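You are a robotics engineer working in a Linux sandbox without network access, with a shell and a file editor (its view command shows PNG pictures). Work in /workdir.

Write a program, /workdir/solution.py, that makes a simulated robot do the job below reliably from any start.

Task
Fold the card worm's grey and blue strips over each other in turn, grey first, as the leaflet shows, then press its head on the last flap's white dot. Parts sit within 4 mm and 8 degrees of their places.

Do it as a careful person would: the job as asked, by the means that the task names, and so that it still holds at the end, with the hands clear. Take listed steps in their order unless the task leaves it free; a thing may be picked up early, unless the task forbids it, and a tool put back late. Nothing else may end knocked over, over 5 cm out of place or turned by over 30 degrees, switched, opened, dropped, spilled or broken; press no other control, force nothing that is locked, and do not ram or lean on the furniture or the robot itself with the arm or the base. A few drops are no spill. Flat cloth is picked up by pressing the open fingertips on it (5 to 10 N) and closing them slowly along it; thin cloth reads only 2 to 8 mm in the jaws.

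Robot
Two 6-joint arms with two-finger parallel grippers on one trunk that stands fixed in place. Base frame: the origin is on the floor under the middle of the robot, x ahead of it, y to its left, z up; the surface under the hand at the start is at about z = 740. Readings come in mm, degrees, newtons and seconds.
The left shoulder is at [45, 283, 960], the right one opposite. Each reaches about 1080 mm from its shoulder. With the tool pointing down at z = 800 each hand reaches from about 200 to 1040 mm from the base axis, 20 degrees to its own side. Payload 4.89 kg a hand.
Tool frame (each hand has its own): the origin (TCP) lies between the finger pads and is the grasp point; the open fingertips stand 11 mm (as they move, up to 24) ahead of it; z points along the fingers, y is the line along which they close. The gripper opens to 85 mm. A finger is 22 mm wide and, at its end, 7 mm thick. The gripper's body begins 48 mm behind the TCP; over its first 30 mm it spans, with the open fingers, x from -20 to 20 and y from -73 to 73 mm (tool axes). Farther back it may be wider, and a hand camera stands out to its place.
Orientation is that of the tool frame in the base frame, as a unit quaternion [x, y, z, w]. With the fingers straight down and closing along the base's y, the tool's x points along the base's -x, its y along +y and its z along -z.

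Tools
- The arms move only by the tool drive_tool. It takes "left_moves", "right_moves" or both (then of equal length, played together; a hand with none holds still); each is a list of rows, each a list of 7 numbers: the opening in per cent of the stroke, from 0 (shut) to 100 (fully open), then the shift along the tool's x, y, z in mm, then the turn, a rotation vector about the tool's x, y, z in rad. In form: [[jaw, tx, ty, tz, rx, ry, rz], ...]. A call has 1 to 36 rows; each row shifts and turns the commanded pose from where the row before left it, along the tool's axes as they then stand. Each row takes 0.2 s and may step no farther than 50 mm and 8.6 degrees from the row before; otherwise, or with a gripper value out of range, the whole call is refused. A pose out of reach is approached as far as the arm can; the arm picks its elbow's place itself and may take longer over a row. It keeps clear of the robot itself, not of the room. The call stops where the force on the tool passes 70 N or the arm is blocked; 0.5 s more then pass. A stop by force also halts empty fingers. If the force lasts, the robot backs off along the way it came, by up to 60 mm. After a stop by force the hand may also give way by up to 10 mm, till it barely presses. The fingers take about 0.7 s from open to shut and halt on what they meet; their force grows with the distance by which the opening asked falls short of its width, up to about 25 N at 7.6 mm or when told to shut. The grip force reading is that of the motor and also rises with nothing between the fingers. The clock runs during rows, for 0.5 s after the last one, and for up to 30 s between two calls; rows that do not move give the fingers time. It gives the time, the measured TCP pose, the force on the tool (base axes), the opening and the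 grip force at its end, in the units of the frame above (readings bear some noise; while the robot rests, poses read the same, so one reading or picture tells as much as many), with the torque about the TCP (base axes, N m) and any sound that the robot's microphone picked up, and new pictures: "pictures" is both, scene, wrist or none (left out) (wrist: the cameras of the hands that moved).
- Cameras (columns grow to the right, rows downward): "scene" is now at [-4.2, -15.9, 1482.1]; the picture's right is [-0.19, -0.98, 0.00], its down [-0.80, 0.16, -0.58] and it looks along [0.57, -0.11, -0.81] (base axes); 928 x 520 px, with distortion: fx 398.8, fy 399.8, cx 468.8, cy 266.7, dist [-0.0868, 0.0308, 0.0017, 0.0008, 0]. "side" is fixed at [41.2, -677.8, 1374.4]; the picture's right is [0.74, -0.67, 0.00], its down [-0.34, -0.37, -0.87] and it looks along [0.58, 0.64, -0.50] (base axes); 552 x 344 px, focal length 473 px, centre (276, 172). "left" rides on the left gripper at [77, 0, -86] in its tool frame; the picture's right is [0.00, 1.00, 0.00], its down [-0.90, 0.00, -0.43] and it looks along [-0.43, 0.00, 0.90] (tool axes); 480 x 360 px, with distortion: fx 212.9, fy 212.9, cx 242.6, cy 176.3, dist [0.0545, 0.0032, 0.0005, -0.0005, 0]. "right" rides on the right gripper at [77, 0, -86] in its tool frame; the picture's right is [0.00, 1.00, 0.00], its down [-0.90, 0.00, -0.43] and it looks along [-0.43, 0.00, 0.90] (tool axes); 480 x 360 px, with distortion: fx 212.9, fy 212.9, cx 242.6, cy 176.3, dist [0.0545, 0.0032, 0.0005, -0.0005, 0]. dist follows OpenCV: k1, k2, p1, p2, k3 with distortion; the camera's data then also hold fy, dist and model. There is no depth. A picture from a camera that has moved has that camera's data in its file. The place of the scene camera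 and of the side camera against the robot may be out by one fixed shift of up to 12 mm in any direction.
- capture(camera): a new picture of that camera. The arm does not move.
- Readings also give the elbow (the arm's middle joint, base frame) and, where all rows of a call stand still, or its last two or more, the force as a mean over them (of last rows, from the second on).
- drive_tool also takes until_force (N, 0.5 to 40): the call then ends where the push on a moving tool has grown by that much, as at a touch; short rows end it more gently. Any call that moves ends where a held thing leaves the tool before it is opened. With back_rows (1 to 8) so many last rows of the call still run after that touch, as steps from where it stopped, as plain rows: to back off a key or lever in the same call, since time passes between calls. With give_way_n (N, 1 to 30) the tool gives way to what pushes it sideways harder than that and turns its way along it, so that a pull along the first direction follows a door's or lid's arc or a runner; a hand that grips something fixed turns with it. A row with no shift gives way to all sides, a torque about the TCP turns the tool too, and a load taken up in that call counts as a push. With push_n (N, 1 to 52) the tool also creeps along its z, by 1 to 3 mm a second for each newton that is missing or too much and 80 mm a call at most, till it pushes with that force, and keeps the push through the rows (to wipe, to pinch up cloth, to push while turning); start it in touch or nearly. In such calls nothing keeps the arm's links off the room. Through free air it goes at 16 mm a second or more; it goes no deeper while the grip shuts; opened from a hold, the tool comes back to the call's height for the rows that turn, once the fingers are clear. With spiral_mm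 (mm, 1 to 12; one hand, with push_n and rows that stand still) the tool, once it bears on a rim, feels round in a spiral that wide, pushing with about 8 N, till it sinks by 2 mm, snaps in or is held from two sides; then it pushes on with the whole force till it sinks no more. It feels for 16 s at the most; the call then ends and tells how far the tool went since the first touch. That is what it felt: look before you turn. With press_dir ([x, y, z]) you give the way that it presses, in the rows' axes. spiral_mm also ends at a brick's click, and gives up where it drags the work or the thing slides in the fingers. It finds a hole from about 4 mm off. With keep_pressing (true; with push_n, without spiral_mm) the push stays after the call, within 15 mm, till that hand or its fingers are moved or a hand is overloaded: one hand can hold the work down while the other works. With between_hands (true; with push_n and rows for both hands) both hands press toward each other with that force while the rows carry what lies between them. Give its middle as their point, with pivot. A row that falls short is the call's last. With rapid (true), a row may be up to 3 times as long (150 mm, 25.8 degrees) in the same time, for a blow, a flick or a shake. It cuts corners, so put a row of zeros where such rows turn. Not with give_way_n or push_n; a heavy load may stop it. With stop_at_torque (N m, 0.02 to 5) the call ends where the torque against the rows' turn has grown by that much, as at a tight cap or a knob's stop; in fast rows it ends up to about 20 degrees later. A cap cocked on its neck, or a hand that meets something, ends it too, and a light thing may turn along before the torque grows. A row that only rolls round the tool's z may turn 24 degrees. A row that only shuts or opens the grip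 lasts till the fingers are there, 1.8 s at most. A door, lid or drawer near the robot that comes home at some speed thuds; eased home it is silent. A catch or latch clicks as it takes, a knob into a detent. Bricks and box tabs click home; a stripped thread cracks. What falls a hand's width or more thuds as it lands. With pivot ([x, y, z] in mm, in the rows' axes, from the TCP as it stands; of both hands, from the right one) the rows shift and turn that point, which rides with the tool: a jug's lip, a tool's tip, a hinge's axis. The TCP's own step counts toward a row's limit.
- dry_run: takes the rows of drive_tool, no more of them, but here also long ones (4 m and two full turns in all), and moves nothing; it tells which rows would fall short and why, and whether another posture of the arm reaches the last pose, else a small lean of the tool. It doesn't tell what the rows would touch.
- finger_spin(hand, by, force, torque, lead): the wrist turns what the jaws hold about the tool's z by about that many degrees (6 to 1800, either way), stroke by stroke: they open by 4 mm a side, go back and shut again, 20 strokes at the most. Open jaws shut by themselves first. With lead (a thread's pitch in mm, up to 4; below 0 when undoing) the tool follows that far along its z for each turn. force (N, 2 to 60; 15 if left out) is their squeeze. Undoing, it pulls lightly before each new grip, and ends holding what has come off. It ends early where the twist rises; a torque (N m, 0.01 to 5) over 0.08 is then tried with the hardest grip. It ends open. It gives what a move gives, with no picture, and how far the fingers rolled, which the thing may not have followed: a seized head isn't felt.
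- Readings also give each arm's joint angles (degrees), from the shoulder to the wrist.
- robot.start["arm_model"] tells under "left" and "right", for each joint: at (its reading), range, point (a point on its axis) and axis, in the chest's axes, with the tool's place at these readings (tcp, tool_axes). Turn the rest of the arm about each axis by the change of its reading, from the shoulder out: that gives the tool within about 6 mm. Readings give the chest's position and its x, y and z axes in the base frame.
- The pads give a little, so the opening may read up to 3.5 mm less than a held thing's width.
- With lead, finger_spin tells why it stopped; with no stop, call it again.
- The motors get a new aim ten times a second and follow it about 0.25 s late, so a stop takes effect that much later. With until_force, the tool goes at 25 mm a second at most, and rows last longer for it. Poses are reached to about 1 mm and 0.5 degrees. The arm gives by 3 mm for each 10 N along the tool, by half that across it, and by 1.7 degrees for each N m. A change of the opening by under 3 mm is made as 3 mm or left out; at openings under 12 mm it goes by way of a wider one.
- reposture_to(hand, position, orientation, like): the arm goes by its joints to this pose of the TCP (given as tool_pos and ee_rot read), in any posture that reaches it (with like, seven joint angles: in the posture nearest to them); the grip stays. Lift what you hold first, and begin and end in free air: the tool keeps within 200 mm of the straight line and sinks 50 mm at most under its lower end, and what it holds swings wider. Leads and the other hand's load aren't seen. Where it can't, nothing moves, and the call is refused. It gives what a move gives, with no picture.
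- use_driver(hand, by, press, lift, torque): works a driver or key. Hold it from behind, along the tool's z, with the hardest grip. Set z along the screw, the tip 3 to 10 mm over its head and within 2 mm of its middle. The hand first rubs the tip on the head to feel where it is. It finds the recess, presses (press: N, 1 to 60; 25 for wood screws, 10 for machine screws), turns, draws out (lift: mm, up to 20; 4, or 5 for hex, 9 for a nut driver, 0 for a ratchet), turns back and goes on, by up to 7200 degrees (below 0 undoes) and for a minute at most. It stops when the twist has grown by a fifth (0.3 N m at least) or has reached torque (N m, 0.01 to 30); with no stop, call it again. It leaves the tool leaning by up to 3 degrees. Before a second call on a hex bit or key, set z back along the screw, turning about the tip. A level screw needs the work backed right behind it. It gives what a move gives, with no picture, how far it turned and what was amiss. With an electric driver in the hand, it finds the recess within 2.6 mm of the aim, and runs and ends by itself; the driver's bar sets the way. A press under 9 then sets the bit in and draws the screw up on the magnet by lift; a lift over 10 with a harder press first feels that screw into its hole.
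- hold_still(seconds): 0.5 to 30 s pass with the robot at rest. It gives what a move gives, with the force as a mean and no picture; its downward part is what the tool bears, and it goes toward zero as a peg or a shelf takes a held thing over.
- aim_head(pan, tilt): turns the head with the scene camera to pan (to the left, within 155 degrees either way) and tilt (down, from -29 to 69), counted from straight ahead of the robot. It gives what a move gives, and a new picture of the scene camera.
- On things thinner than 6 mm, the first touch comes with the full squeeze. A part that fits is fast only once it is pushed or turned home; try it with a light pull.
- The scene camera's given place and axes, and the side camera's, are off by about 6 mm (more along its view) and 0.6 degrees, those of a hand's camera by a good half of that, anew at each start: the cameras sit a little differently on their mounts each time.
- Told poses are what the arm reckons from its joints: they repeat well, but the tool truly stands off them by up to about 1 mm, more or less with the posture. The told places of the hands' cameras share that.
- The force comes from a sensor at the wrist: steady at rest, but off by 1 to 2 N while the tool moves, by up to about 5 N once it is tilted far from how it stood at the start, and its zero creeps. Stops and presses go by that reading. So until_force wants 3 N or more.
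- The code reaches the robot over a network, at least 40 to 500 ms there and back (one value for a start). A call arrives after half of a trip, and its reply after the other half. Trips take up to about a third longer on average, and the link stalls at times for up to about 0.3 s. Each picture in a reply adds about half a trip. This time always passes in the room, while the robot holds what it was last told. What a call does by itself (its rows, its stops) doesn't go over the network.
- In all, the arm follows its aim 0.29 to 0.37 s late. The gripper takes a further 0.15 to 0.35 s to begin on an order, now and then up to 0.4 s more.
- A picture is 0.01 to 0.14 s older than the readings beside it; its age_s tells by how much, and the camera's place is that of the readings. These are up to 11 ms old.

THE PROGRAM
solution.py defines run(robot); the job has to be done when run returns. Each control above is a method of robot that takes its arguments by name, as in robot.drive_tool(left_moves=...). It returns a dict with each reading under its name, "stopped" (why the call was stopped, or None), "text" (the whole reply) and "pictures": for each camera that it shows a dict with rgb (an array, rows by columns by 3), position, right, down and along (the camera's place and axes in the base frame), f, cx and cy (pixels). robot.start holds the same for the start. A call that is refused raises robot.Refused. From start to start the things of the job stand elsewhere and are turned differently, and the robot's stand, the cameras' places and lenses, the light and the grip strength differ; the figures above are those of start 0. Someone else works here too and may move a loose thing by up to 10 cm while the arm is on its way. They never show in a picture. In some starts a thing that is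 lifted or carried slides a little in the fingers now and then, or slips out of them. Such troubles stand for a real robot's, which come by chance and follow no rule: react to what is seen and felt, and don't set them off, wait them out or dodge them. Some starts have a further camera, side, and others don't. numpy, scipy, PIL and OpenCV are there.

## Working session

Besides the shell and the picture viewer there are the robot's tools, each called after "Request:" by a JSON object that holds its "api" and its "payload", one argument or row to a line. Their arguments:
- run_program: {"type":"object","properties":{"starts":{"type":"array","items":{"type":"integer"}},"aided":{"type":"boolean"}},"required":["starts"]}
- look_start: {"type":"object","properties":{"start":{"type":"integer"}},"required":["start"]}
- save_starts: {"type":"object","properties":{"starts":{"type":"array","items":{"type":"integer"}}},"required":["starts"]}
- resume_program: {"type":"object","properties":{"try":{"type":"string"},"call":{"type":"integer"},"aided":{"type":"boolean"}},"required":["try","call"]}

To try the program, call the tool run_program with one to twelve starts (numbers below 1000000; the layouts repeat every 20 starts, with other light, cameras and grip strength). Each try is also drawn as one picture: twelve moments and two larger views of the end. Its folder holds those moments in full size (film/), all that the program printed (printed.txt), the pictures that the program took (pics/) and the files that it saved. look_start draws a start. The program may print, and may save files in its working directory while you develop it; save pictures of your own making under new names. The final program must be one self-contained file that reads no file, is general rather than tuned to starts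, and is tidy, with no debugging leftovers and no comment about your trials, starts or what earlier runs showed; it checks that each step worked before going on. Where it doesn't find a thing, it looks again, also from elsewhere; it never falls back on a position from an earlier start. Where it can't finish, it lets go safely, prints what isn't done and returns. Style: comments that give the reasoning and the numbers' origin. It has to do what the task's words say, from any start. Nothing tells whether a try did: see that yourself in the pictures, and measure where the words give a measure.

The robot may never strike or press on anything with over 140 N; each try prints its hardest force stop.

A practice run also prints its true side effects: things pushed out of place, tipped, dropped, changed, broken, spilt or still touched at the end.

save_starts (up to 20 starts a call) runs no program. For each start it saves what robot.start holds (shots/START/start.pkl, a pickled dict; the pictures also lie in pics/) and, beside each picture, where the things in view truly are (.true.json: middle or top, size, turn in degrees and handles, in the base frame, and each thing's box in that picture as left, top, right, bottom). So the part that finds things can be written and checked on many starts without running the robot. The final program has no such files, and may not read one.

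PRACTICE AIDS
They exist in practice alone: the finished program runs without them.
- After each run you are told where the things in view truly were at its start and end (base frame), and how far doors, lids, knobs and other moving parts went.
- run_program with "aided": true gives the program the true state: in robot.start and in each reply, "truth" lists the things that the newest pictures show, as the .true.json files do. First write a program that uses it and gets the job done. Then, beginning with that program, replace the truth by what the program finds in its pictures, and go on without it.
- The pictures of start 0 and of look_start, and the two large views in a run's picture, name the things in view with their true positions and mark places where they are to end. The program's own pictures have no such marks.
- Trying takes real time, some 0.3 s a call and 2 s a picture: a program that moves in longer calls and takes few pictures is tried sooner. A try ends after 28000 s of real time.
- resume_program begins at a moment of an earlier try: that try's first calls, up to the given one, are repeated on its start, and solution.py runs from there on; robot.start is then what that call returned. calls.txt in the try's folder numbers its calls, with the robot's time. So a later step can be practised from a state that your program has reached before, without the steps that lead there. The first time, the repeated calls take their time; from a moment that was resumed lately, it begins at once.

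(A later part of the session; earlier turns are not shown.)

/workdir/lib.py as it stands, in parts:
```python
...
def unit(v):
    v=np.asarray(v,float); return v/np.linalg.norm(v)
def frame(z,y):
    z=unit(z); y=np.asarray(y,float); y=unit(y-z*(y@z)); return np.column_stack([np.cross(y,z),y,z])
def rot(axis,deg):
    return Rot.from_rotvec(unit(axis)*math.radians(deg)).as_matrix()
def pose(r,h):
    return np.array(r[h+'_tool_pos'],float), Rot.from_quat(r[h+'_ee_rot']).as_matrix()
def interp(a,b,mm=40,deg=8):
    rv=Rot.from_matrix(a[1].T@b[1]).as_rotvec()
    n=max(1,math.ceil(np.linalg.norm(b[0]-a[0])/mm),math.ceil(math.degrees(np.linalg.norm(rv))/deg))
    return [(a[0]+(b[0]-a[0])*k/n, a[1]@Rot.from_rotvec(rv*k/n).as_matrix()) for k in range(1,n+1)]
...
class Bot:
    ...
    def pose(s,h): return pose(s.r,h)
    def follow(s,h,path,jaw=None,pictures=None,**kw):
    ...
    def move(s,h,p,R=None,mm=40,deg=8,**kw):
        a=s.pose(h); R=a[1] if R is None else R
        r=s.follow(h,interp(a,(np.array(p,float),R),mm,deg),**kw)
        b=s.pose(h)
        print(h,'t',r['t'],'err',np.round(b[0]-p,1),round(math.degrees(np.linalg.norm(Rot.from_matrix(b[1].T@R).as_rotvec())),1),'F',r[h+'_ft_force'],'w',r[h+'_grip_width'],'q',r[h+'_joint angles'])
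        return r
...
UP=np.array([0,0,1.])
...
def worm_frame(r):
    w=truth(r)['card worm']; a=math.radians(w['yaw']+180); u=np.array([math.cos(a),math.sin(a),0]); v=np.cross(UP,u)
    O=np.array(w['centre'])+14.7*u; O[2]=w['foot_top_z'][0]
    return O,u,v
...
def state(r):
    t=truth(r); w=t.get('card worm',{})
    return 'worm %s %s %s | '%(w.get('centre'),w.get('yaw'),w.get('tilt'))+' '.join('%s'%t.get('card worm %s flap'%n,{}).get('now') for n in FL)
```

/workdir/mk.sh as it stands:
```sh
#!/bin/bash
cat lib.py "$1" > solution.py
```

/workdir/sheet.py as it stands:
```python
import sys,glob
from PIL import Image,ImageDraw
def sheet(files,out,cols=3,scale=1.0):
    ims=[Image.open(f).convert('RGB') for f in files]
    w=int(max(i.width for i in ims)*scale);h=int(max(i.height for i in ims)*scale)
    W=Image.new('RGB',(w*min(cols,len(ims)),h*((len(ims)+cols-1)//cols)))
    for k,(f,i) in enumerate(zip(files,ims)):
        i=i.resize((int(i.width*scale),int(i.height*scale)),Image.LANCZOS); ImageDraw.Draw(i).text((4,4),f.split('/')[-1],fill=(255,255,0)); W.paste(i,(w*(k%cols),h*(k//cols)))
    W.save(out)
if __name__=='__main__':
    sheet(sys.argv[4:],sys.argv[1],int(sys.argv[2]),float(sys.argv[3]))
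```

Request:
{"api": "run_program", "payload": {
  "starts": [0],
  "aided": true
}}

```text
start 0: the program ran to its end; ended at 23 s after 12 calls; force stops 0; side effects: worm card is still touched; picture: runs/003_start0/film.png
truly, at the start (base frame, mm): card worm middle [552.0, -39.0, 762.0], turned -100.0 degrees; worm head middle [450.0, -123.0, 772.0], turned -58.0 degrees; card worm last grey flap middle [587.0, 162.0, 766.0], turned to -0.0 degrees (shut -180.0, open 0.0); card worm third grey flap middle [578.0, 108.0, 769.0], turned to -0.0 degrees (shut 180.0, open 0.0); blue tape gun middle [664.0, 327.0, 769.0], turned 5.0 degrees; card worm second grey flap middle [570.0, 64.0, 771.0], turned to -0.7 degrees (shut -180.0, open 0.0); card worm first grey flap middle [562.0, 20.0, 773.0], turned to -2.2 degrees (shut 180.0, open 0.0); concertina leaflet middle [744.0, -40.0, 882.0], turned -91.0 degrees; card worm first blue flap middle [510.0, -17.0, 773.0], turned to -0.6 degrees (shut 180.0, open 0.0); card worm second blue flap middle [466.0, -9.0, 773.0], turned to -0.0 degrees (shut -180.0, open 0.0); card worm third blue flap middle [409.0, 1.0, 772.0], turned to -0.0 degrees (shut 180.0, open 0.0); concertina project board middle [585.0, -38.0, 744.0], turned -91.0 degrees
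truly, at the end (base frame, mm): card worm middle [563.0, -58.0, 762.0], turned -105.0 degrees; worm head middle [450.0, -123.0, 772.0], turned -58.0 degrees; card worm first grey flap middle [578.0, 0.0, 773.0], turned to -2.2 degrees (shut 180.0, open 0.0); card worm first blue flap middle [523.0, -33.0, 773.0], turned to -0.8 degrees (shut 180.0, open 0.0); card worm second grey flap middle [589.0, 43.0, 771.0], turned to -1.0 degrees (shut -180.0, open 0.0); card worm second blue flap middle [479.0, -21.0, 773.0], turned to -0.1 degrees (shut -180.0, open 0.0); concertina project board middle [585.0, -38.0, 744.0], turned -91.0 degrees; card worm third grey flap middle [601.0, 86.0, 768.0], turned to -0.0 degrees (shut 180.0, open 0.0); card worm third blue flap middle [424.0, -6.0, 772.0], turned to -0.0 degrees (shut 180.0, open 0.0); card worm last grey flap middle [615.0, 139.0, 765.0], turned to -0.0 degrees (shut -180.0, open 0.0); concertina leaflet middle [744.0, -40.0, 882.0], turned -91.0 degrees; blue tape gun middle [664.0, 327.0, 769.0], turned 5.0 degrees
truly, parts that move: card worm last grey flap turns from -180 (shut) to 0 (open) degrees: -0 at the start, -0 to -0 on the way, -0 at the end; card worm third grey flap turns from 180 (shut) to 0 (open) degrees: -0 at the start, -0 to -0 on the way, -0 at the end; card worm second grey flap turns from -180 (shut) to 0 (open) degrees: -0.7 at the start, -1 to -0.7 on the way, -1 at the end; card worm first grey flap turns from 180 (shut) to 0 (open) degrees: -2.2 at the start, -2.2 to -2.2 on the way, -2.2 at the end; card worm first blue flap turns from 180 (shut) to 0 (open) degrees: -0.6 at the start, -0.8 to -0.6 on the way, -0.8 at the end; card worm second blue flap turns from -180 (shut) to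 0 (open) degrees: -0 at the start, -0.1 to -0 on the way, -0.1 at the end; card worm third blue flap turns from 180 (shut) to 0 (open) degrees: -0 at the start, -0 to -0 on the way, -0 at the end; brown carton right bottom flap turns from 90 (shut) to 0 (open) degrees: -0 at the start, -0 to -0 on the way, -0 at the end
left t 1.8 err [-0.1  0.4  0.2] 0.3 F [0.4, -0.1, 0.0] w 85.2 q [-6.7, -14.7, 0.0, 116.4, 101.9, 89.8, -6.7]
right t 3.7 err [-0.3  0.   0. ] 0.2 F [0.0, 0.0, -0.3] w 85.2 q [-2.0, -11.3, 0.0, 121.4, 110.3, 90.1, -2.1]
[517.6622957  -76.81652876 825.7349927 ] [[-4.07159066e-01 -8.17133594e-01  4.08061496e-01]
 [-5.77160740e-01  5.76448341e-01  5.78439963e-01]
 [-7.07889098e-01  1.11022302e-16 -7.06323598e-01]]
right t 6.3 err [-0.6  0.5  0.3] 0.3 F [-0.9, -0.4, 0.3] w 85.2 q [10.6, 17.2, 0.0, 135.0, 187.6, 60.5, -34.4]
right t 7.7 err [ 0.8  0.  -0. ] 0.3 F [-0.6, -0.3, 0.4] w 85.2 q [10.6, 29.1, 0.0, 135.7, 200.7, 60.5, -34.5]
left t 10.1 err [-0.6 -0.5  0.1] 0.3 F [-0.5, -0.1, -0.4] w 0.0 q [20.9, 12.6, 0.0, 105.3, 117.7, 90.2, 20.9]
left t 11.8 err [-0.3 -0.7  0.4] 0.4 F [-0.3, -0.6, 0.0] w 0.0 q [26.0, 27.4, 0.0, 111.6, 139.0, 89.7, 26.1]
left t 15.6 err [0.3 0.5 0.5] 0.4 F [-0.3, -0.5, -0.1] w 0.0 q [26.0, 27.3, 0.0, 111.9, 139.6, 90.0, 115.9]
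left t 17.1 err [ 0.  -0.2  0.1] 0.2 F [0.1, 0.0, -0.2] w 0.0 q [26.4, 31.5, 0.0, 109.3, 140.9, 90.0, 116.3]
left t 22.4 err [ 0.8 -0.9  0.7] 0.1 F [-0.6, 0.2, 0.5] w 0.0 q [28.0, 35.5, 0.0, 101.5, 137.2, 90.0, 117.9]
t: 22.4
left_tool_pos: [539.8, 12.9, 777.7]
left_ee_rot: [-0.706, 0.708, -0.001, 0.0]
left_ft_force: [-0.6, 0.2, 0.5]
left_ft_torque: [0.04, -0.06, -0.01]
left_grip_width: 0.0
left_finger_force: 19.6
left_joint angles: [28.0, 35.5, 0.0, 101.5, 137.2, 90.0, 117.9]
left_elbow: [275.0, 297.9, 1305.8]
right_tool_pos: [518.4, -77.1, 840.7]
right_ee_rot: [-0.425, 0.82, 0.175, 0.341]
right_ft_force: [-0.5, -0.4, -0.1]
right_ft_torque: [-0.02, -0.05, 0.03]
right_grip_width: 85.2
right_finger_force: 0.0
right_joint angles: [10.5, 29.1, 0.0, 135.8, 200.7, 60.5, -34.5]
right_elbow: [261.9, -374.8, 1330.9]
left joints allow a turn about the tool's z of: [290.0, -50.0]
chest position: [0.0, -0.0, 960.1]
chest axes: [[1.0, 0.0, 0.0], [0.0, 1.0, 0.0], [0.0, 0.0, 1.0]]
head pan, tilt: [-11.1, 54.2] worm [563.0, -58.0, 762.0] -105.0 0 | -2.2 -0.8 -1.0 -0.1 -0.0 -0.0 -0.0
```

```bash
cd /workdir; ls runs/003_start0/pics/*png; python3 sheet.py /tmp/s.png 2 1.9 $(ls runs/003_start0/pics/*right.png | grep -v 000 | tail -4)
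```

```text
runs/003_start0/pics/000_left.png
runs/003_start0/pics/000_right.png
runs/003_start0/pics/000_scene.png
runs/003_start0/pics/000_side.png
runs/003_start0/pics/003_right.png
runs/003_start0/pics/005_right.png
runs/003_start0/pics/007_left.png
runs/003_start0/pics/007_scene.png
runs/003_start0/pics/008_right.png
runs/003_start0/pics/009_left.png
runs/003_start0/pics/009_scene.png
runs/003_start0/pics/010_right.png
runs/003_start0/pics/012_left.png
runs/003_start0/pics/012_scene.png
runs/003_start0/pics/013_right.png
```

View /tmp/s.png

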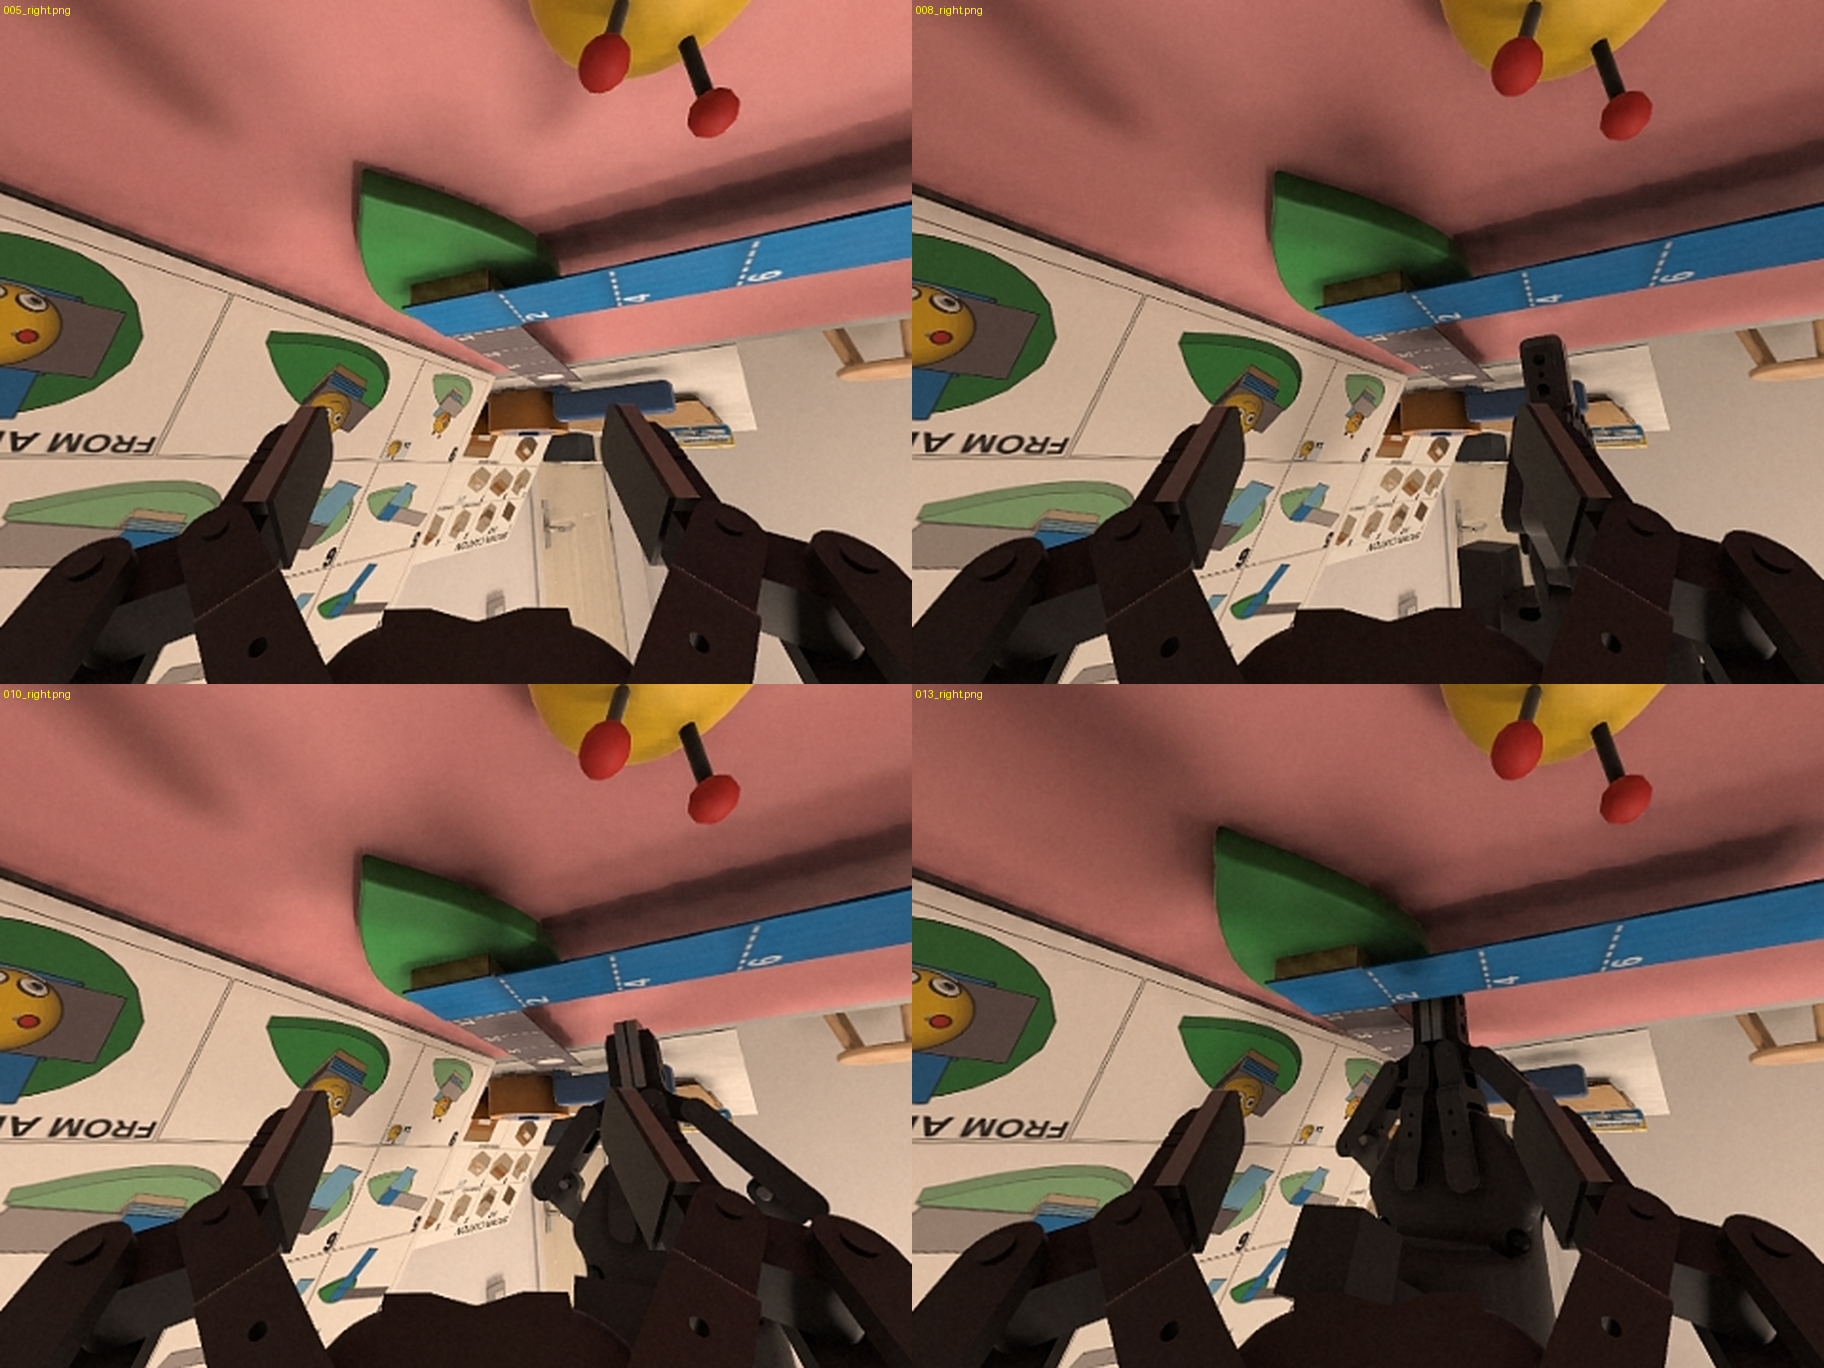

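```bash
cd /workdir; cat > e1.py <<'EOF'
def run(robot):
    b=Bot(robot)
    O,u,v=worm_frame(robot.start)
    D=frame([0,0,-1],[0,1,0])
    b.move('left',[450,250,1000],D,jaw=0)
    b.move('right',[400,-330,1000],D)
    d=u; H=O+22.5*d+UP*26
    def e(a): return d*math.cos(math.radians(a))+UP*math.sin(math.radians(a))
    phi=55
    R=frame(-e(phi),e(phi-90))
    def tcp(tip,R): return tip-24*R[:,2]
    b.move('left',tcp(H+d*220+UP*60,R),R)
    b.move('left',tcp(H+d*220-UP*19,R),R,mm=20)
    r=b.move('left',tcp(H+d*190-UP*19,R),R,mm=10,pictures='scene'); print(state(r))
    a0=-5
    for a1 in (10,20,40,60,90,120,150,170,178):
        path=[]
        for a in np.linspace(a0,a1,1+int((a1-a0)/3+1))[1:]:
            rr=np.interp(a,[0,50,110,180],[188,180,100,35])
            ph=np.interp(a,[0,90,180],[55,55,90])
            R=frame(-e(ph),e(ph-90))
            off=np.interp(a,[0,150,180],[0,0,3])
            path.append((tcp(H+e(a)*rr+UP*off,R),R))
        r=b.follow('left',path,pictures='scene'); print(a1,state(r),r['left_ft_force']); a0=a1
    p,R=b.pose('left')
    r=b.move('left',p+UP*60,pictures='scene'); print('free',state(r))
    r=robot.hold_still(seconds=5); print(state(r))
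    r=robot.capture(camera='scene'); print(state(r))
    for x in (-10,5,15):
        b.move('left',tcp(O+UP*50+d*x,R))
        r=b.move('left',tcp(O+UP*15+d*x,R),mm=2,until_force=8,pictures='scene'); print('press',x,state(r),r['left_tool_pos'])
        r=b.move('left',p+UP*60,pictures='scene'); print('free',state(r))
EOF
./mk.sh e1.py
```

```text
(no output)
```

Request:
{"api": "run_program", "payload": {
  "starts": [0],
  "aided": true
}}

```text
start 0: the program ran to its end; ended at 59 s after 26 calls; force stops 0; side effects: none; picture: runs/004_start0/film.png
truly, at the start (base frame, mm): card worm middle [552.0, -39.0, 762.0], turned -100.0 degrees; worm head middle [450.0, -123.0, 772.0], turned -58.0 degrees; card worm last grey flap middle [587.0, 162.0, 766.0], turned to -0.0 degrees (shut -180.0, open 0.0); card worm third grey flap middle [578.0, 108.0, 769.0], turned to -0.0 degrees (shut 180.0, open 0.0); blue tape gun middle [664.0, 327.0, 769.0], turned 5.0 degrees; card worm second grey flap middle [570.0, 64.0, 771.0], turned to -0.7 degrees (shut -180.0, open 0.0); card worm first grey flap middle [562.0, 20.0, 773.0], turned to -2.2 degrees (shut 180.0, open 0.0); concertina leaflet middle [744.0, -40.0, 882.0], turned -91.0 degrees; card worm first blue flap middle [510.0, -17.0, 773.0], turned to -0.6 degrees (shut 180.0, open 0.0); card worm second blue flap middle [466.0, -9.0, 773.0], turned to -0.0 degrees (shut -180.0, open 0.0); card worm third blue flap middle [409.0, 1.0, 772.0], turned to -0.0 degrees (shut 180.0, open 0.0); concertina project board middle [585.0, -38.0, 744.0], turned -91.0 degrees
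truly, at the end (base frame, mm): card worm middle [550.0, -48.0, 762.0], turned -100.0 degrees; worm head middle [450.0, -123.0, 772.0], turned -58.0 degrees; card worm first blue flap middle [508.0, -26.0, 773.0], turned to -0.7 degrees (shut 180.0, open 0.0); card worm first grey flap middle [560.0, 11.0, 774.0], turned to 1.6 degrees (shut 180.0, open 0.0); card worm last grey flap middle [570.0, 63.0, 863.0], turned to 1.2 degrees (shut -180.0, open 0.0); concertina project board middle [585.0, -38.0, 744.0], turned -91.0 degrees; card worm second grey flap middle [568.0, 54.0, 780.0], turned to 11.0 degrees (shut -180.0, open 0.0); card worm third grey flap middle [571.0, 73.0, 809.0], turned to 88.3 degrees (shut 180.0, open 0.0); card worm second blue flap middle [464.0, -18.0, 773.0], turned to -0.1 degrees (shut -180.0, open 0.0); card worm third blue flap middle [407.0, -7.0, 772.0], turned to -0.0 degrees (shut 180.0, open 0.0); concertina leaflet middle [744.0, -40.0, 882.0], turned -91.0 degrees; blue tape gun middle [664.0, 327.0, 769.0], turned 5.0 degrees
truly, parts that move: card worm last grey flap turns from -180 (shut) to 0 (open) degrees: -0 at the start, -0 to 11.3 on the way, 1.2 at the end; card worm third grey flap turns from 180 (shut) to 0 (open) degrees: -0 at the start, -0.8 to 165.4 on the way, 88.3 at the end; card worm second grey flap turns from -180 (shut) to 0 (open) degrees: -0.7 at the start, -0.9 to 30 on the way, 11 at the end; card worm first grey flap turns from 180 (shut) to 0 (open) degrees: -2.2 at the start, -2.2 to 25.7 on the way, 1.6 at the end; card worm first blue flap turns from 180 (shut) to 0 (open) degrees: -0.6 at the start, -0.7 to -0.6 on the way, -0.7 at the end; card worm second blue flap turns from -180 (shut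) to 0 (open) degrees: -0 at the start, -0.1 to -0 on the way, -0.1 at the end; card worm third blue flap turns from 180 (shut) to 0 (open) degrees: -0 at the start, -0 to -0 on the way, -0 at the end; brown carton right bottom flap turns from 90 (shut) to 0 (open) degrees: -0 at the start, -0 to -0 on the way, -0 at the end
62.0] -100.0 0 | 8.3 -0.7 18.0 -0.1 159.1 -0.0 4.9 [-0.1, -0.3, 0.3]
178 worm [550.0, -48.0, 762.0] -100.0 0 | 4.3 -0.7 12.6 -0.1 165.4 -0.0 6.1 [-0.4, -0.5, 0.6]
left t 32.8 err [-0.6 -0.1  0.2] 0.0 F [-0.5, -0.3, -0.2] w 0.0 q [31.2, 32.5, 0.0, 90.6, 123.5, 89.3, 21.0]
free worm [550.0, -48.0, 762.0] -100.0 0 | 7.7 -0.7 14.2 -0.1 97.7 -0.0 1.5
worm [550.0, -48.0, 762.0] -100.0 0 | 7.7 -0.7 14.2 -0.1 94.1 -0.0 1.5
worm [550.0, -48.0, 762.0] -100.0 0 | 7.7 -0.7 14.2 -0.1 94.1 -0.0 1.5
left t 40.2 err [-0.  -0.5  0.3] 0.0 F [-0.3, -0.2, 0.2] w 0.0 q [30.9, 35.4, 0.0, 92.7, 128.4, 89.3, 20.7]
STOP stopped in row 16 (left hand): the force on the tool changed by as much as was asked; the commanded pose now lies on the row's line, as far along as the tool got
left t 44.0 err [ 0.1  0.7 10.8] 0.0 F [-0.2, -0.5, 1.4] w 0.0 q [30.8, 37.4, 0.0, 93.6, 131.4, 89.3, 20.6]
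press -10 worm [550.0, -48.0, 762.0] -100.0 0 | 7.6 -0.7 13.8 -0.1 93.8 -0.0 1.5 [552.9, -33.3, 798.8]
left t 45.3 err [ 0.3 -0.7 -0.3] 0.0 F [0.2, -0.4, -0.3] w 0.0 q [31.2, 32.6, 0.0, 90.5, 123.5, 89.3, 21.0]
free worm [550.0, -48.0, 762.0] -100.0 0 | 7.6 -0.7 13.8 -0.1 93.8 -0.0 1.5
left t 46.7 err [-0.7  0.6  0.1] 0.0 F [-0.4, -0.4, -0.2] w 0.0 q [29.6, 34.4, 0.0, 94.4, 129.2, 89.2, 19.4]
STOP stopped in row 16 (left hand): the force on the tool changed by as much as was asked; the commanded pose now lies on the row's line, as far along as the tool got
left t 50.6 err [-0.3  0.8 10.9] 0.0 F [-0.6, -0.2, 0.7] w 0.0 q [29.6, 36.6, 0.0, 95.2, 132.1, 89.3, 19.4]
press 5 worm [550.0, -48.0, 762.0] -100.0 0 | 5.2 -0.7 11.6 -0.1 92.2 -0.0 1.4 [555.2, -18.5, 798.9]
left t 52.0 err [ 0.1 -0.8 -0.1] 0.0 F [-0.9, -0.1, -0.1] w 0.0 q [31.2, 32.7, 0.0, 90.4, 123.4, 89.3, 21.1]
free worm [550.0, -48.0, 762.0] -100.0 0 | 5.2 -0.7 11.6 -0.1 92.2 -0.0 1.4
left t 53.4 err [-0.7  0.2  0. ] 0.2 F [-0.4, -0.5, 0.4] w 0.0 q [28.8, 33.9, 0.0, 95.4, 129.6, 89.2, 18.6]
STOP stopped in row 17 (left hand): the force on the tool changed by as much as was asked; the commanded pose now lies on the row's line, as far along as the tool got
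left t 57.4 err [ 0.1  0.2 10.8] 0.2 F [-0.1, -0.3, 1.4] w 0.0 q [28.8, 36.1, 0.0, 96.1, 132.5, 89.3, 18.6]
press 15 worm [550.0, -48.0, 762.0] -100.0 0 | -1.6 -0.7 11.0 -0.1 88.3 -0.0 1.2 [557.3, -9.2, 798.8]
left t 58.8 err [-0.7  0.  -0.6] 0.0 F [-0.7, -0.8, -0.2] w 0.0 q [31.2, 32.6, 0.0, 90.6, 123.6, 89.3, 21.0]
free worm [550.0, -48.0, 762.0] -100.0 0 | 1.6 -0.7 11.0 -0.1 88.3 -0.0 1.2
```

```bash
cd /workdir; grep worm runs/004_start0/printed.txt | head -12; cat > crop.py <<'EOF'
import sys,json,numpy as np,cv2
from PIL import Image,ImageDraw
def proj(c,P):
    d=np.array(P,float)-c['position']; x=d@c['right']/(d@c['along']); y=d@c['down']/(d@c['along'])
    k=c.get('dist',[0]*5); r2=x*x+y*y; s=1+k[0]*r2+k[1]*r2*r2
    return c['cx']+c['f']*x*s, c['cy']+c.get('fy',c['f'])*y*s, d@c['along']
out,cols,size,half=sys.argv[1],int(sys.argv[2]),int(sys.argv[3]),float(sys.argv[4]); P=[float(x) for x in sys.argv[5].split(',')]; fs=sys.argv[6:]
W=Image.new('RGB',(size*min(cols,len(fs)),size*((len(fs)+cols-1)//cols)))
for k,f in enumerate(fs):
    c=json.load(open(f[:-3]+'json')); x,y,z=proj(c,P); h=half*c['f']/z
    i=Image.open(f).convert('RGB').crop((int(x-h),int(y-h),int(x+h),int(y+h))).resize((size,size),Image.LANCZOS)
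    ImageDraw.Draw(i).text((4,4),f.split('/')[-1],fill=(255,255,0)); W.paste(i,(size*(k%cols),size*(k//cols)))
W.save(out)
EOF
python3 crop.py /tmp/s.png 4 360 190 550,40,820 $(ls runs/004_start0/pics/*scene.png | sed -n 2,13p)
```

```text
worm [549.0, -50.0, 762.0] -100.0 0 | -2.2 -0.7 -0.9 -0.1 -0.8 -0.0 0.0
10 worm [549.0, -52.0, 762.0] -100.0 0 | 5.3 -0.7 5.2 -0.1 3.4 -0.0 2.2 [-1.5, -2.0, 1.0]
20 worm [549.0, -52.0, 762.0] -100.0 0 | 10.2 -0.7 8.5 -0.1 5.9 -0.0 3.8 [-1.5, -2.1, 1.2]
40 worm [549.0, -52.0, 762.0] -100.0 0 | 22.9 -0.7 13.2 -0.1 9.5 -0.0 5.5 [-1.9, -2.3, 1.2]
60 worm [549.0, -52.0, 762.0] -100.0 0 | 18.9 -0.7 30.0 -0.1 23.7 -0.0 11.3 [-1.7, -1.8, 1.1]
90 worm [549.0, -52.0, 762.0] -100.0 0 | 25.7 -0.7 30.0 -0.1 68.8 -0.0 7.6 [-1.6, -2.1, 1.2]
120 worm [549.0, -52.0, 762.0] -100.0 0 | 20.3 -0.7 29.3 -0.1 113.2 -0.0 6.1 [-1.0, -1.5, 1.2]
150 worm [549.0, -52.0, 762.0] -100.0 0 | 13.1 -0.7 23.9 -0.1 142.8 -0.0 5.3 [-0.9, -0.4, 0.5]
170 worm [549.0, -52.0, 762.0] -100.0 0 | 8.3 -0.7 18.0 -0.1 159.1 -0.0 4.9 [-0.1, -0.3, 0.3]
178 worm [550.0, -48.0, 762.0] -100.0 0 | 4.3 -0.7 12.6 -0.1 165.4 -0.0 6.1 [-0.4, -0.5, 0.6]
free worm [550.0, -48.0, 762.0] -100.0 0 | 7.7 -0.7 14.2 -0.1 97.7 -0.0 1.5
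worm [550.0, -48.0, 762.0] -100.0 0 | 7.7 -0.7 14.2 -0.1 94.1 -0.0 1.5
```

View /tmp/s.png

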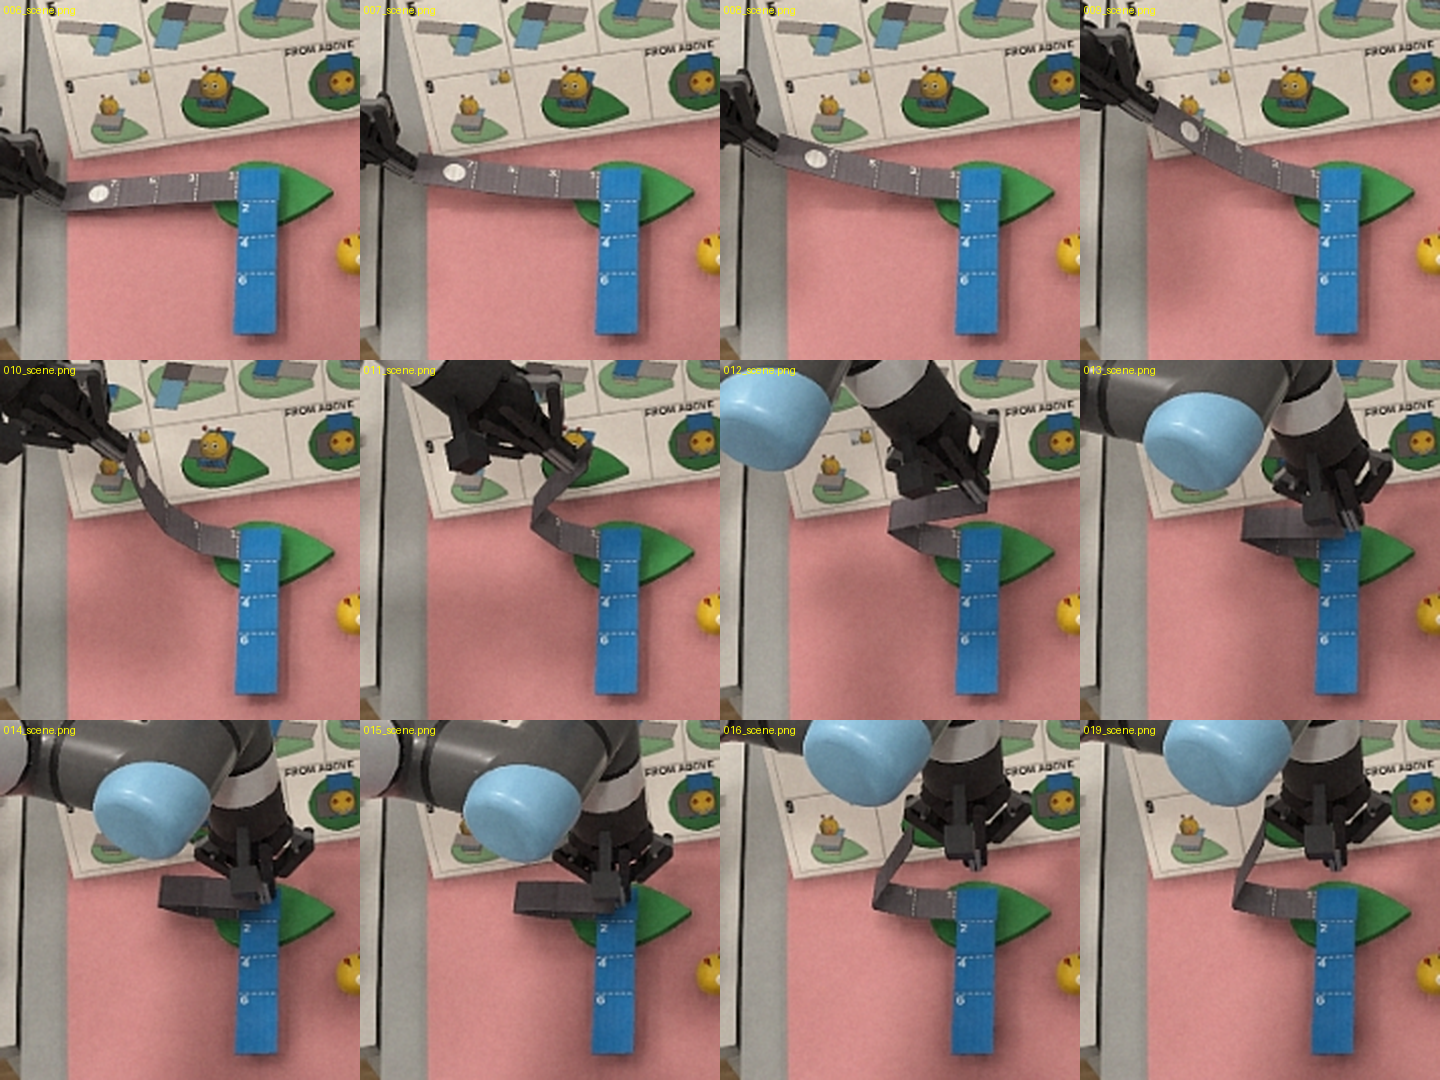

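```bash
cd /workdir; cat >> lib.py <<'EOF'
def tcp(tip,R): return tip-24*R[:,2]
def lean(az,el,xup=True):
    """hand comes from horizontal direction az (vector from tip to wrist), elevation el; tool y in the vertical plane or level"""
    az=unit(az); z=-(az*math.cos(math.radians(el))+UP*math.sin(math.radians(el)))
    side=np.cross(UP,az)
    return z,side
EOF
cat > e1.py <<'EOF'
def run(robot):
    b=Bot(robot)
    O,u,v=worm_frame(robot.start)
    D=frame([0,0,-1],[0,1,0])
    b.move('left',[400,250,1000],D,jaw=0)
    b.move('right',[400,-330,1000],D,jaw=0)
    z,s=lean(-u+0.6*v,45); Rr=frame(z,s)   # camera on top
    if Rr[2,0]<0: Rr=frame(z,-s)
    Rr=Rr@rot([0,0,1],180)   # camera under
    hold=O-30*u+33*v+UP*12
    b.move('right',tcp(hold+UP*40,Rr),Rr)
    b.move('right',tcp(hold+UP*10,Rr),Rr)
    r=b.move('right',tcp(hold-UP*10,Rr),Rr,mm=2,until_force=4); print(r['right_tool_pos'])
    r=robot.drive_tool(right_moves=[[0,0,0,0,0,0,0]]*8,push_n=8,press_dir=list(Rr.T@-UP),keep_pressing=True,pictures='both'); b.r=r; print(r['text'])
    d=u; H=O+22.5*d+UP*26
    def e(a): return d*math.cos(math.radians(a))+UP*math.sin(math.radians(a))
    z,s=lean(v+0.4*u,40); R=frame(z,s)
    if R[2,0]>0: R=frame(z,-s)
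    p0=O+u*68+v*32+UP*10
    b.move('left',tcp(p0+UP*60,R),R)
    b.move('left',tcp(p0,R),R,mm=20)
    p0=p0-v*22
    r=b.move('left',tcp(p0,R),R,mm=10,pictures='both'); print(state(r))
    a0=-15
    for a1 in (10,40,90,130,160):
        path=[]
        for a in np.linspace(a0,a1,1+int((a1-a0)/6+1))[1:]:
            rr=np.interp(a,[-15,10,160],[47,36,30])
            path.append((tcp(H+e(a)*rr+v*np.interp(a,[-15,30,160],[10,2,0]),R),R))
        r=b.follow('left',path,pictures='scene'); print(a1,state(r),r['left_ft_force'],r['right_ft_force']); a0=a1
    z,s=lean(v+0.8*u,70); R=frame(z,s)
    if R[2,0]>0: R=frame(z,-s)
    b.move('left',tcp(O+UP*38+d*0,R),R)
    for x,F in ((0,2),(0,8),(8,8),(8,20),(8,35)):
        b.move('left',tcp(O+UP*38+d*x,R),R,mm=10)
        r=b.move('left',tcp(O+UP*15+d*x,R),mm=2,until_force=3)
        if F>2: b.r=robot.drive_tool(left_moves=[[0,0,0,0,0,0,0]]*12,push_n=F,press_dir=list(R.T@-UP),keep_pressing=True)
        r=robot.capture(camera='scene'); print('#press',x,F,state(r),b.r['left_tool_pos'],b.r['left_ft_force'])
        r=b.move('left',tcp(H+UP*40+d*20,R),mm=10,pictures='scene'); print('#free',state(r))
        b.move('left',tcp(H+UP*30-d*10,R),R,mm=10)
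EOF
./mk.sh e1.py
```

```text
(no output)
```

Request:
{"api": "run_program", "payload": {
  "starts": [9],
  "aided": true
}}

```text
start 9: the program ran to its end; ended at 72 s after 44 calls; force stops 0; side effects: concertina board is still touched; picture: runs/005_start9/film.png
truly, at the start (base frame, mm): card worm middle [469.0, -77.0, 762.0], turned -86.0 degrees; worm head middle [371.0, 79.0, 772.0], turned 98.0 degrees; concertina leaflet middle [669.0, -19.0, 882.0], turned -86.0 degrees; blue tape gun middle [564.0, 327.0, 769.0], turned 5.0 degrees; card worm last grey flap middle [455.0, 126.0, 766.0], turned to -0.0 degrees (shut -180.0, open 0.0); card worm third grey flap middle [459.0, 72.0, 769.0], turned to -0.0 degrees (shut 180.0, open 0.0); card worm second grey flap middle [462.0, 27.0, 771.0], turned to -0.6 degrees (shut -180.0, open 0.0); card worm first grey flap middle [465.0, -18.0, 773.0], turned to -2.1 degrees (shut 180.0, open 0.0); concertina project board middle [511.0, -29.0, 744.0], turned -86.0 degrees; card worm first blue flap middle [423.0, -66.0, 774.0], turned to -0.5 degrees (shut 180.0, open 0.0); card worm second blue flap middle [378.0, -69.0, 773.0], turned to -0.0 degrees (shut -180.0, open 0.0)
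truly, at the end (base frame, mm): card worm middle [479.0, -51.0, 762.0], turned -93.0 degrees; worm head middle [371.0, 79.0, 772.0], turned 98.0 degrees; card worm first blue flap middle [435.0, -34.0, 773.0], turned to -2.5 degrees (shut 180.0, open 0.0); card worm first grey flap middle [482.0, 8.0, 773.0], turned to -3.0 degrees (shut 180.0, open 0.0); card worm second blue flap middle [390.0, -32.0, 771.0], turned to -0.1 degrees (shut -180.0, open 0.0); concertina project board middle [511.0, -30.0, 744.0], turned -86.0 degrees; card worm second grey flap middle [485.0, 53.0, 769.0], turned to -2.0 degrees (shut -180.0, open 0.0); card worm third blue flap middle [333.0, -29.0, 768.0], turned to -0.0 degrees (shut 180.0, open 0.0); card worm third grey flap middle [487.0, 98.0, 765.0], turned to -0.1 degrees (shut 180.0, open 0.0); concertina leaflet middle [669.0, -19.0, 882.0], turned -86.0 degrees; card worm last grey flap middle [490.0, 152.0, 761.0], turned to 0.3 degrees (shut -180.0, open 0.0); blue tape gun middle [564.0, 327.0, 769.0], turned 5.0 degrees
truly, parts that move: card worm last grey flap turns from -180 (shut) to 0 (open) degrees: -0 at the start, -0 to 0.3 on the way, 0.3 at the end; card worm third grey flap turns from 180 (shut) to 0 (open) degrees: -0 at the start, -0.1 to -0 on the way, -0.1 at the end; card worm second grey flap turns from -180 (shut) to 0 (open) degrees: -0.6 at the start, -2 to -0.6 on the way, -2 at the end; card worm first grey flap turns from 180 (shut) to 0 (open) degrees: -2.1 at the start, -3.1 to -1.4 on the way, -3 at the end; card worm first blue flap turns from 180 (shut) to 0 (open) degrees: -0.5 at the start, -8.3 to -0.5 on the way, -2.5 at the end; card worm second blue flap turns from -180 (shut) to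 0 (open) degrees: -0 at the start, -0.1 to -0 on the way, -0.1 at the end; brown carton right bottom flap turns from 90 (shut) to 0 (open) degrees: -0 at the start, -0 to -0 on the way, -0 at the end; card worm third blue flap turns from 180 (shut) to 0 (open) degrees: -0 at the start, -0 to -0 on the way, -0 at the end
 -0.1 0.0 0.3
left t 43.7 err [-0.3  0.2  0.2] 0.4 F [-0.3, -0.2, 0.5] w 0.0 q [37.1, 27.1, 0.0, 116.9, 163.8, 91.1, 2.3]
left t 44.7 err [ 0.6 -0.5  0.1] 0.3 F [0.0, -0.1, 0.3] w 0.0 q [37.5, 29.7, 0.0, 116.5, 166.1, 91.3, 2.7]
STOP stopped in row 7 (left hand): the force on the tool changed by as much as was asked; the commanded pose now lies on the row's line, as far along as the tool got
left t 46.7 err [ 0.2 -0.4 14.1] 0.0 F [0.1, -0.6, 0.4] w 0.0 q [37.5, 30.8, 0.0, 116.7, 167.4, 91.2, 2.7]
#press 8 8 worm [481.0, -71.0, 762.0] -92.0 0 | -3.1 -2.8 -2.0 -0.1 -0.1 0.0 0.3 [460.9, -50.1, 800.5] [-0.9, 0.7, 7.2]
left t 51.6 err [ 0.7  0.3 -3.8] 0.2 F [-0.3, -0.3, 0.1] w 0.0 q [34.4, 24.1, 0.0, 120.9, 164.9, 90.1, -0.2]
#free worm [481.0, -71.0, 762.0] -92.0 0 | -3.1 -2.5 -2.0 -0.1 -0.1 0.0 0.3
left t 53.1 err [ 0.1 -0.2 -0.3] 0.2 F [-0.2, -0.5, 0.5] w 0.0 q [36.9, 27.1, 0.0, 117.1, 164.2, 90.7, 1.9]
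left t 54.2 err [0.1 0.4 0.9] 0.3 F [0.3, 0.0, 0.5] w 0.0 q [37.3, 29.5, 0.0, 116.9, 166.5, 90.8, 2.2]
STOP stopped in row 7 (left hand): the force on the tool changed by as much as was asked; the commanded pose now lies on the row's line, as far along as the tool got
left t 56.1 err [-0.5  0.4 14.2] 0.0 F [0.2, 0.1, 1.3] w 0.0 q [37.3, 30.7, 0.0, 117.1, 167.9, 90.7, 2.2]
#press 8 20 worm [481.0, -71.0, 762.0] -92.0 0 | -3.1 -8.3 -2.0 -0.1 -0.1 0.0 0.3 [460.4, -49.3, 800.1] [-3.2, 2.8, 20.8]
left t 61.1 err [ 0.2 -0.6 -8.2] 0.0 F [-0.1, -0.3, 0.3] w 0.0 q [34.3, 24.7, 0.0, 121.3, 166.4, 89.8, -0.6]
#free worm [480.0, -64.0, 762.0] -93.0 0 | -3.0 -2.4 -2.0 -0.1 -0.1 0.0 0.3
left t 62.3 err [-0.6 -0.2 -0.4] 0.4 F [-0.3, -0.3, 0.3] w 0.0 q [37.0, 27.1, 0.0, 117.1, 164.0, 90.7, 2.6]
left t 63.4 err [0.1 0.2 0.1] 0.3 F [0.2, -0.1, 0.6] w 0.0 q [37.2, 29.6, 0.0, 116.7, 166.1, 90.7, 2.3]
STOP stopped in row 7 (left hand): the force on the tool changed by as much as was asked; the commanded pose now lies on the row's line, as far along as the tool got
left t 65.3 err [-0.1  0.2 14. ] 0.1 F [-0.3, -0.2, 1.1] w 0.0 q [37.2, 30.7, 0.0, 116.9, 167.4, 90.6, 2.3]
#press 8 35 worm [480.0, -64.0, 762.0] -93.0 0 | -3.0 -2.8 -2.0 -0.1 -0.1 -0.0 0.3 [460.6, -49.6, 800.1] [-5.3, 4.9, 33.4]
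left t 70.3 err [  1.1  -0.  -15.4] 0.7 F [0.2, -0.2, 0.2] w 0.0 q [34.3, 25.6, 0.0, 121.0, 166.3, 89.7, -0.6]
#free worm [479.0, -51.0, 762.0] -93.0 0 | -3.0 -2.5 -2.0 -0.1 -0.1 -0.0 0.3
left t 71.8 err [-0.4 -0.5  0.1] 0.5 F [0.1, 0.2, 0.4] w 0.0 q [37.1, 27.1, 0.0, 117.2, 164.6, 90.9, 2.6]
```

```bash
cd /workdir; head -48 runs/005_start9/printed.txt | cut -c1-220 | grep -v -e elbow -e chest -e 'ee_rot' ; python3 crop.py /tmp/s.png 3 480 170 465,-60,800 $(ls runs/005_start9/pics/*scene.png | sed -n 2,7p)
```

```text
left t 2.1 err [-0.8 -0.1  0.5] 0.4 F [0.1, 0.1, 0.1] w 0.0 q [5.9, -16.1, 0.0, 124.9, 109.1, 89.9, 5.9]
right t 4.1 err [-0.7 -0.1  0.2] 0.2 F [-0.3, 0.5, -0.6] w 0.0 q [-7.6, -20.7, 0.0, 127.9, 107.2, 90.1, -7.6]
right t 6.8 err [-1.1  0.6  0.2] 0.4 F [-0.2, -1.3, 0.8] w 0.0 q [4.8, 27.8, 0.0, 149.7, 204.9, 53.2, -49.0]
right t 7.6 err [0.7 0.3 0.3] 0.5 F [0.1, -1.2, 1.2] w 0.0 q [4.4, 36.6, 0.0, 149.1, 213.5, 52.4, -49.1]
STOP stopped in row 4 (right hand): the force on the tool changed by as much as was asked; the commanded pose now lies on the row's line, as far along as the tool got
right t 8.8 err [ 0.6  0.1 16.6] 0.5 F [0.0, -1.4, 0.9] w 0.0 q [4.3, 37.4, 0.0, 149.0, 214.2, 52.4, -49.1]
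[430.1, -109.6, 784.6]
t: 11.1
left_tool_pos: [399.9, 249.6, 1000.7]
left_ft_force: [-0.2, 0.2, -0.1]
left_mean force: [0.03, 0.01, -0.01]
left_ft_torque: [-0.03, 0.0, 0.0]
left_grip_width: 0.0
left_finger_force: 34.2
left_joint angles: [5.9, -15.8, 0.0, 124.7, 108.9, 89.9, 5.9]
right_tool_pos: [429.8, -109.9, 781.8]
right_ft_force: [-0.4, -1.5, 4.8]
right_mean force: [-1.11, -2.27, 5.23]
right_still pressing with: 8
right_ft_torque: [-0.13, 0.1, 0.06]
right_grip_width: 0.0
right_finger_force: 31.8
right_joint angles: [4.3, 38.4, 0.0, 148.9, 215.2, 52.4, -49.2]
right joints allow a turn about the tool's z of: [220.0, -120.0]
head pan, tilt: [-0.1, 58.3]
left t 13.4 err [-1.   0.  -0.3] 0.5 F [-1.0, -0.2, 2.1] w 0.0 q [43.9, 35.7, 0.0, 135.9, 218.2, 110.0, 17.7]
left t 14.7 err [ 0.9 -0.2  0.3] 0.4 F [-0.9, -0.3, 2.2] w 0.0 q [43.5, 47.5, 0.0, 133.8, 228.9, 109.3, 17.1]
left t 16.0 err [-0.1  0.2 -0.5] 0.3 F [-1.2, 0.0, 1.3] w 0.0 q [41.2, 47.3, 0.0, 132.4, 227.0, 107.6, 15.4]
worm [478.0, -73.0, 762.0] -89.0 0 | -1.4 -1.1 -1.0 -0.1 -0.0 0.0 -0.0
10 worm [481.0, -74.0, 762.0] -92.0 0 | -3.1 -1.1 -2.0 -0.1 -0.1 0.0 0.3 [-1.0, 0.2, 1.7] [-0.1, -1.8, 9.2]
40 worm [481.0, -74.0, 762.0] -92.0 0 | -3.1 -1.1 -2.0 -0.1 -0.1 0.0 0.3 [-1.2, -0.1, 1.5] [0.3, -1.6, 7.4]
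90 worm [481.0, -74.0, 762.0] -92.0 0 | -3.1 -1.1 -2.0 -0.1 -0.1 0.0 0.3 [-0.9, -0.1, 1.9] [0.6, -1.3, 7.0]
130 worm [481.0, -74.0, 762.0] -92.0 0 | -3.1 -1.1 -2.0 -0.1 -0.1 0.0 0.3 [-1.2, 0.3, 1.9] [0.3, -0.8, 7.3]
160 worm [481.0, -74.0, 762.0] -92.0 0 | -3.1 -1.1 -2.0 -0.1 -0.1 0.0 0.3 [-1.1, 0.2, 1.9] [0.4, -1.3, 7.3]
left t 27.7 err [ 0.2 -0.4  0.3] 0.2 F [-0.2, -0.2, 0.5] w 0.0 q [38.1, 30.2, 0.0, 115.5, 165.5, 91.4, 3.2]
left t 28.5 err [ 0.1  0.6 -0.9] 0.2 F [-0.3, -0.1, 0.5] w 0.0 q [38.1, 30.3, 0.0, 115.6, 165.7, 91.4, 3.1]
STOP stopped in row 7 (left hand): the force on the tool changed by as much as was asked; the commanded pose now lies on the row's line, as far along as the tool got
left t 30.5 err [ 0.1  0.1 14.2] 0.2 F [-0.2, 0.1, 0.4] w 0.0 q [38.1, 31.3, 0.0, 115.7, 166.8, 91.4, 3.2]
#press 0 2 worm [481.0, -74.0, 762.0] -92.0 0 | -3.1 -1.3 -2.0 -0.1 -0.1 0.0 0.3 [461.3, -57.6, 800.8] [-0.2, 0.1, 0.4]
left t 32.5 err [ 0.2  0.4 -0.9] 0.2 F [-0.2, -0.3, 0.2] w 0.0 q [34.4, 23.6, 0.0, 120.8, 164.4, 90.1, -0.3]
#free worm [481.0, -74.0, 762.0] -92.0 0 | -3.1 -1.3 -2.0 -0.1 -0.1 0.0 0.3
left t 33.9 err [0.  0.1 0.7] 0.2 F [-0.5, -0.1, 0.7] w 0.0 q [37.0, 27.0, 0.0, 117.1, 164.2, 90.7, 2.3]
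```

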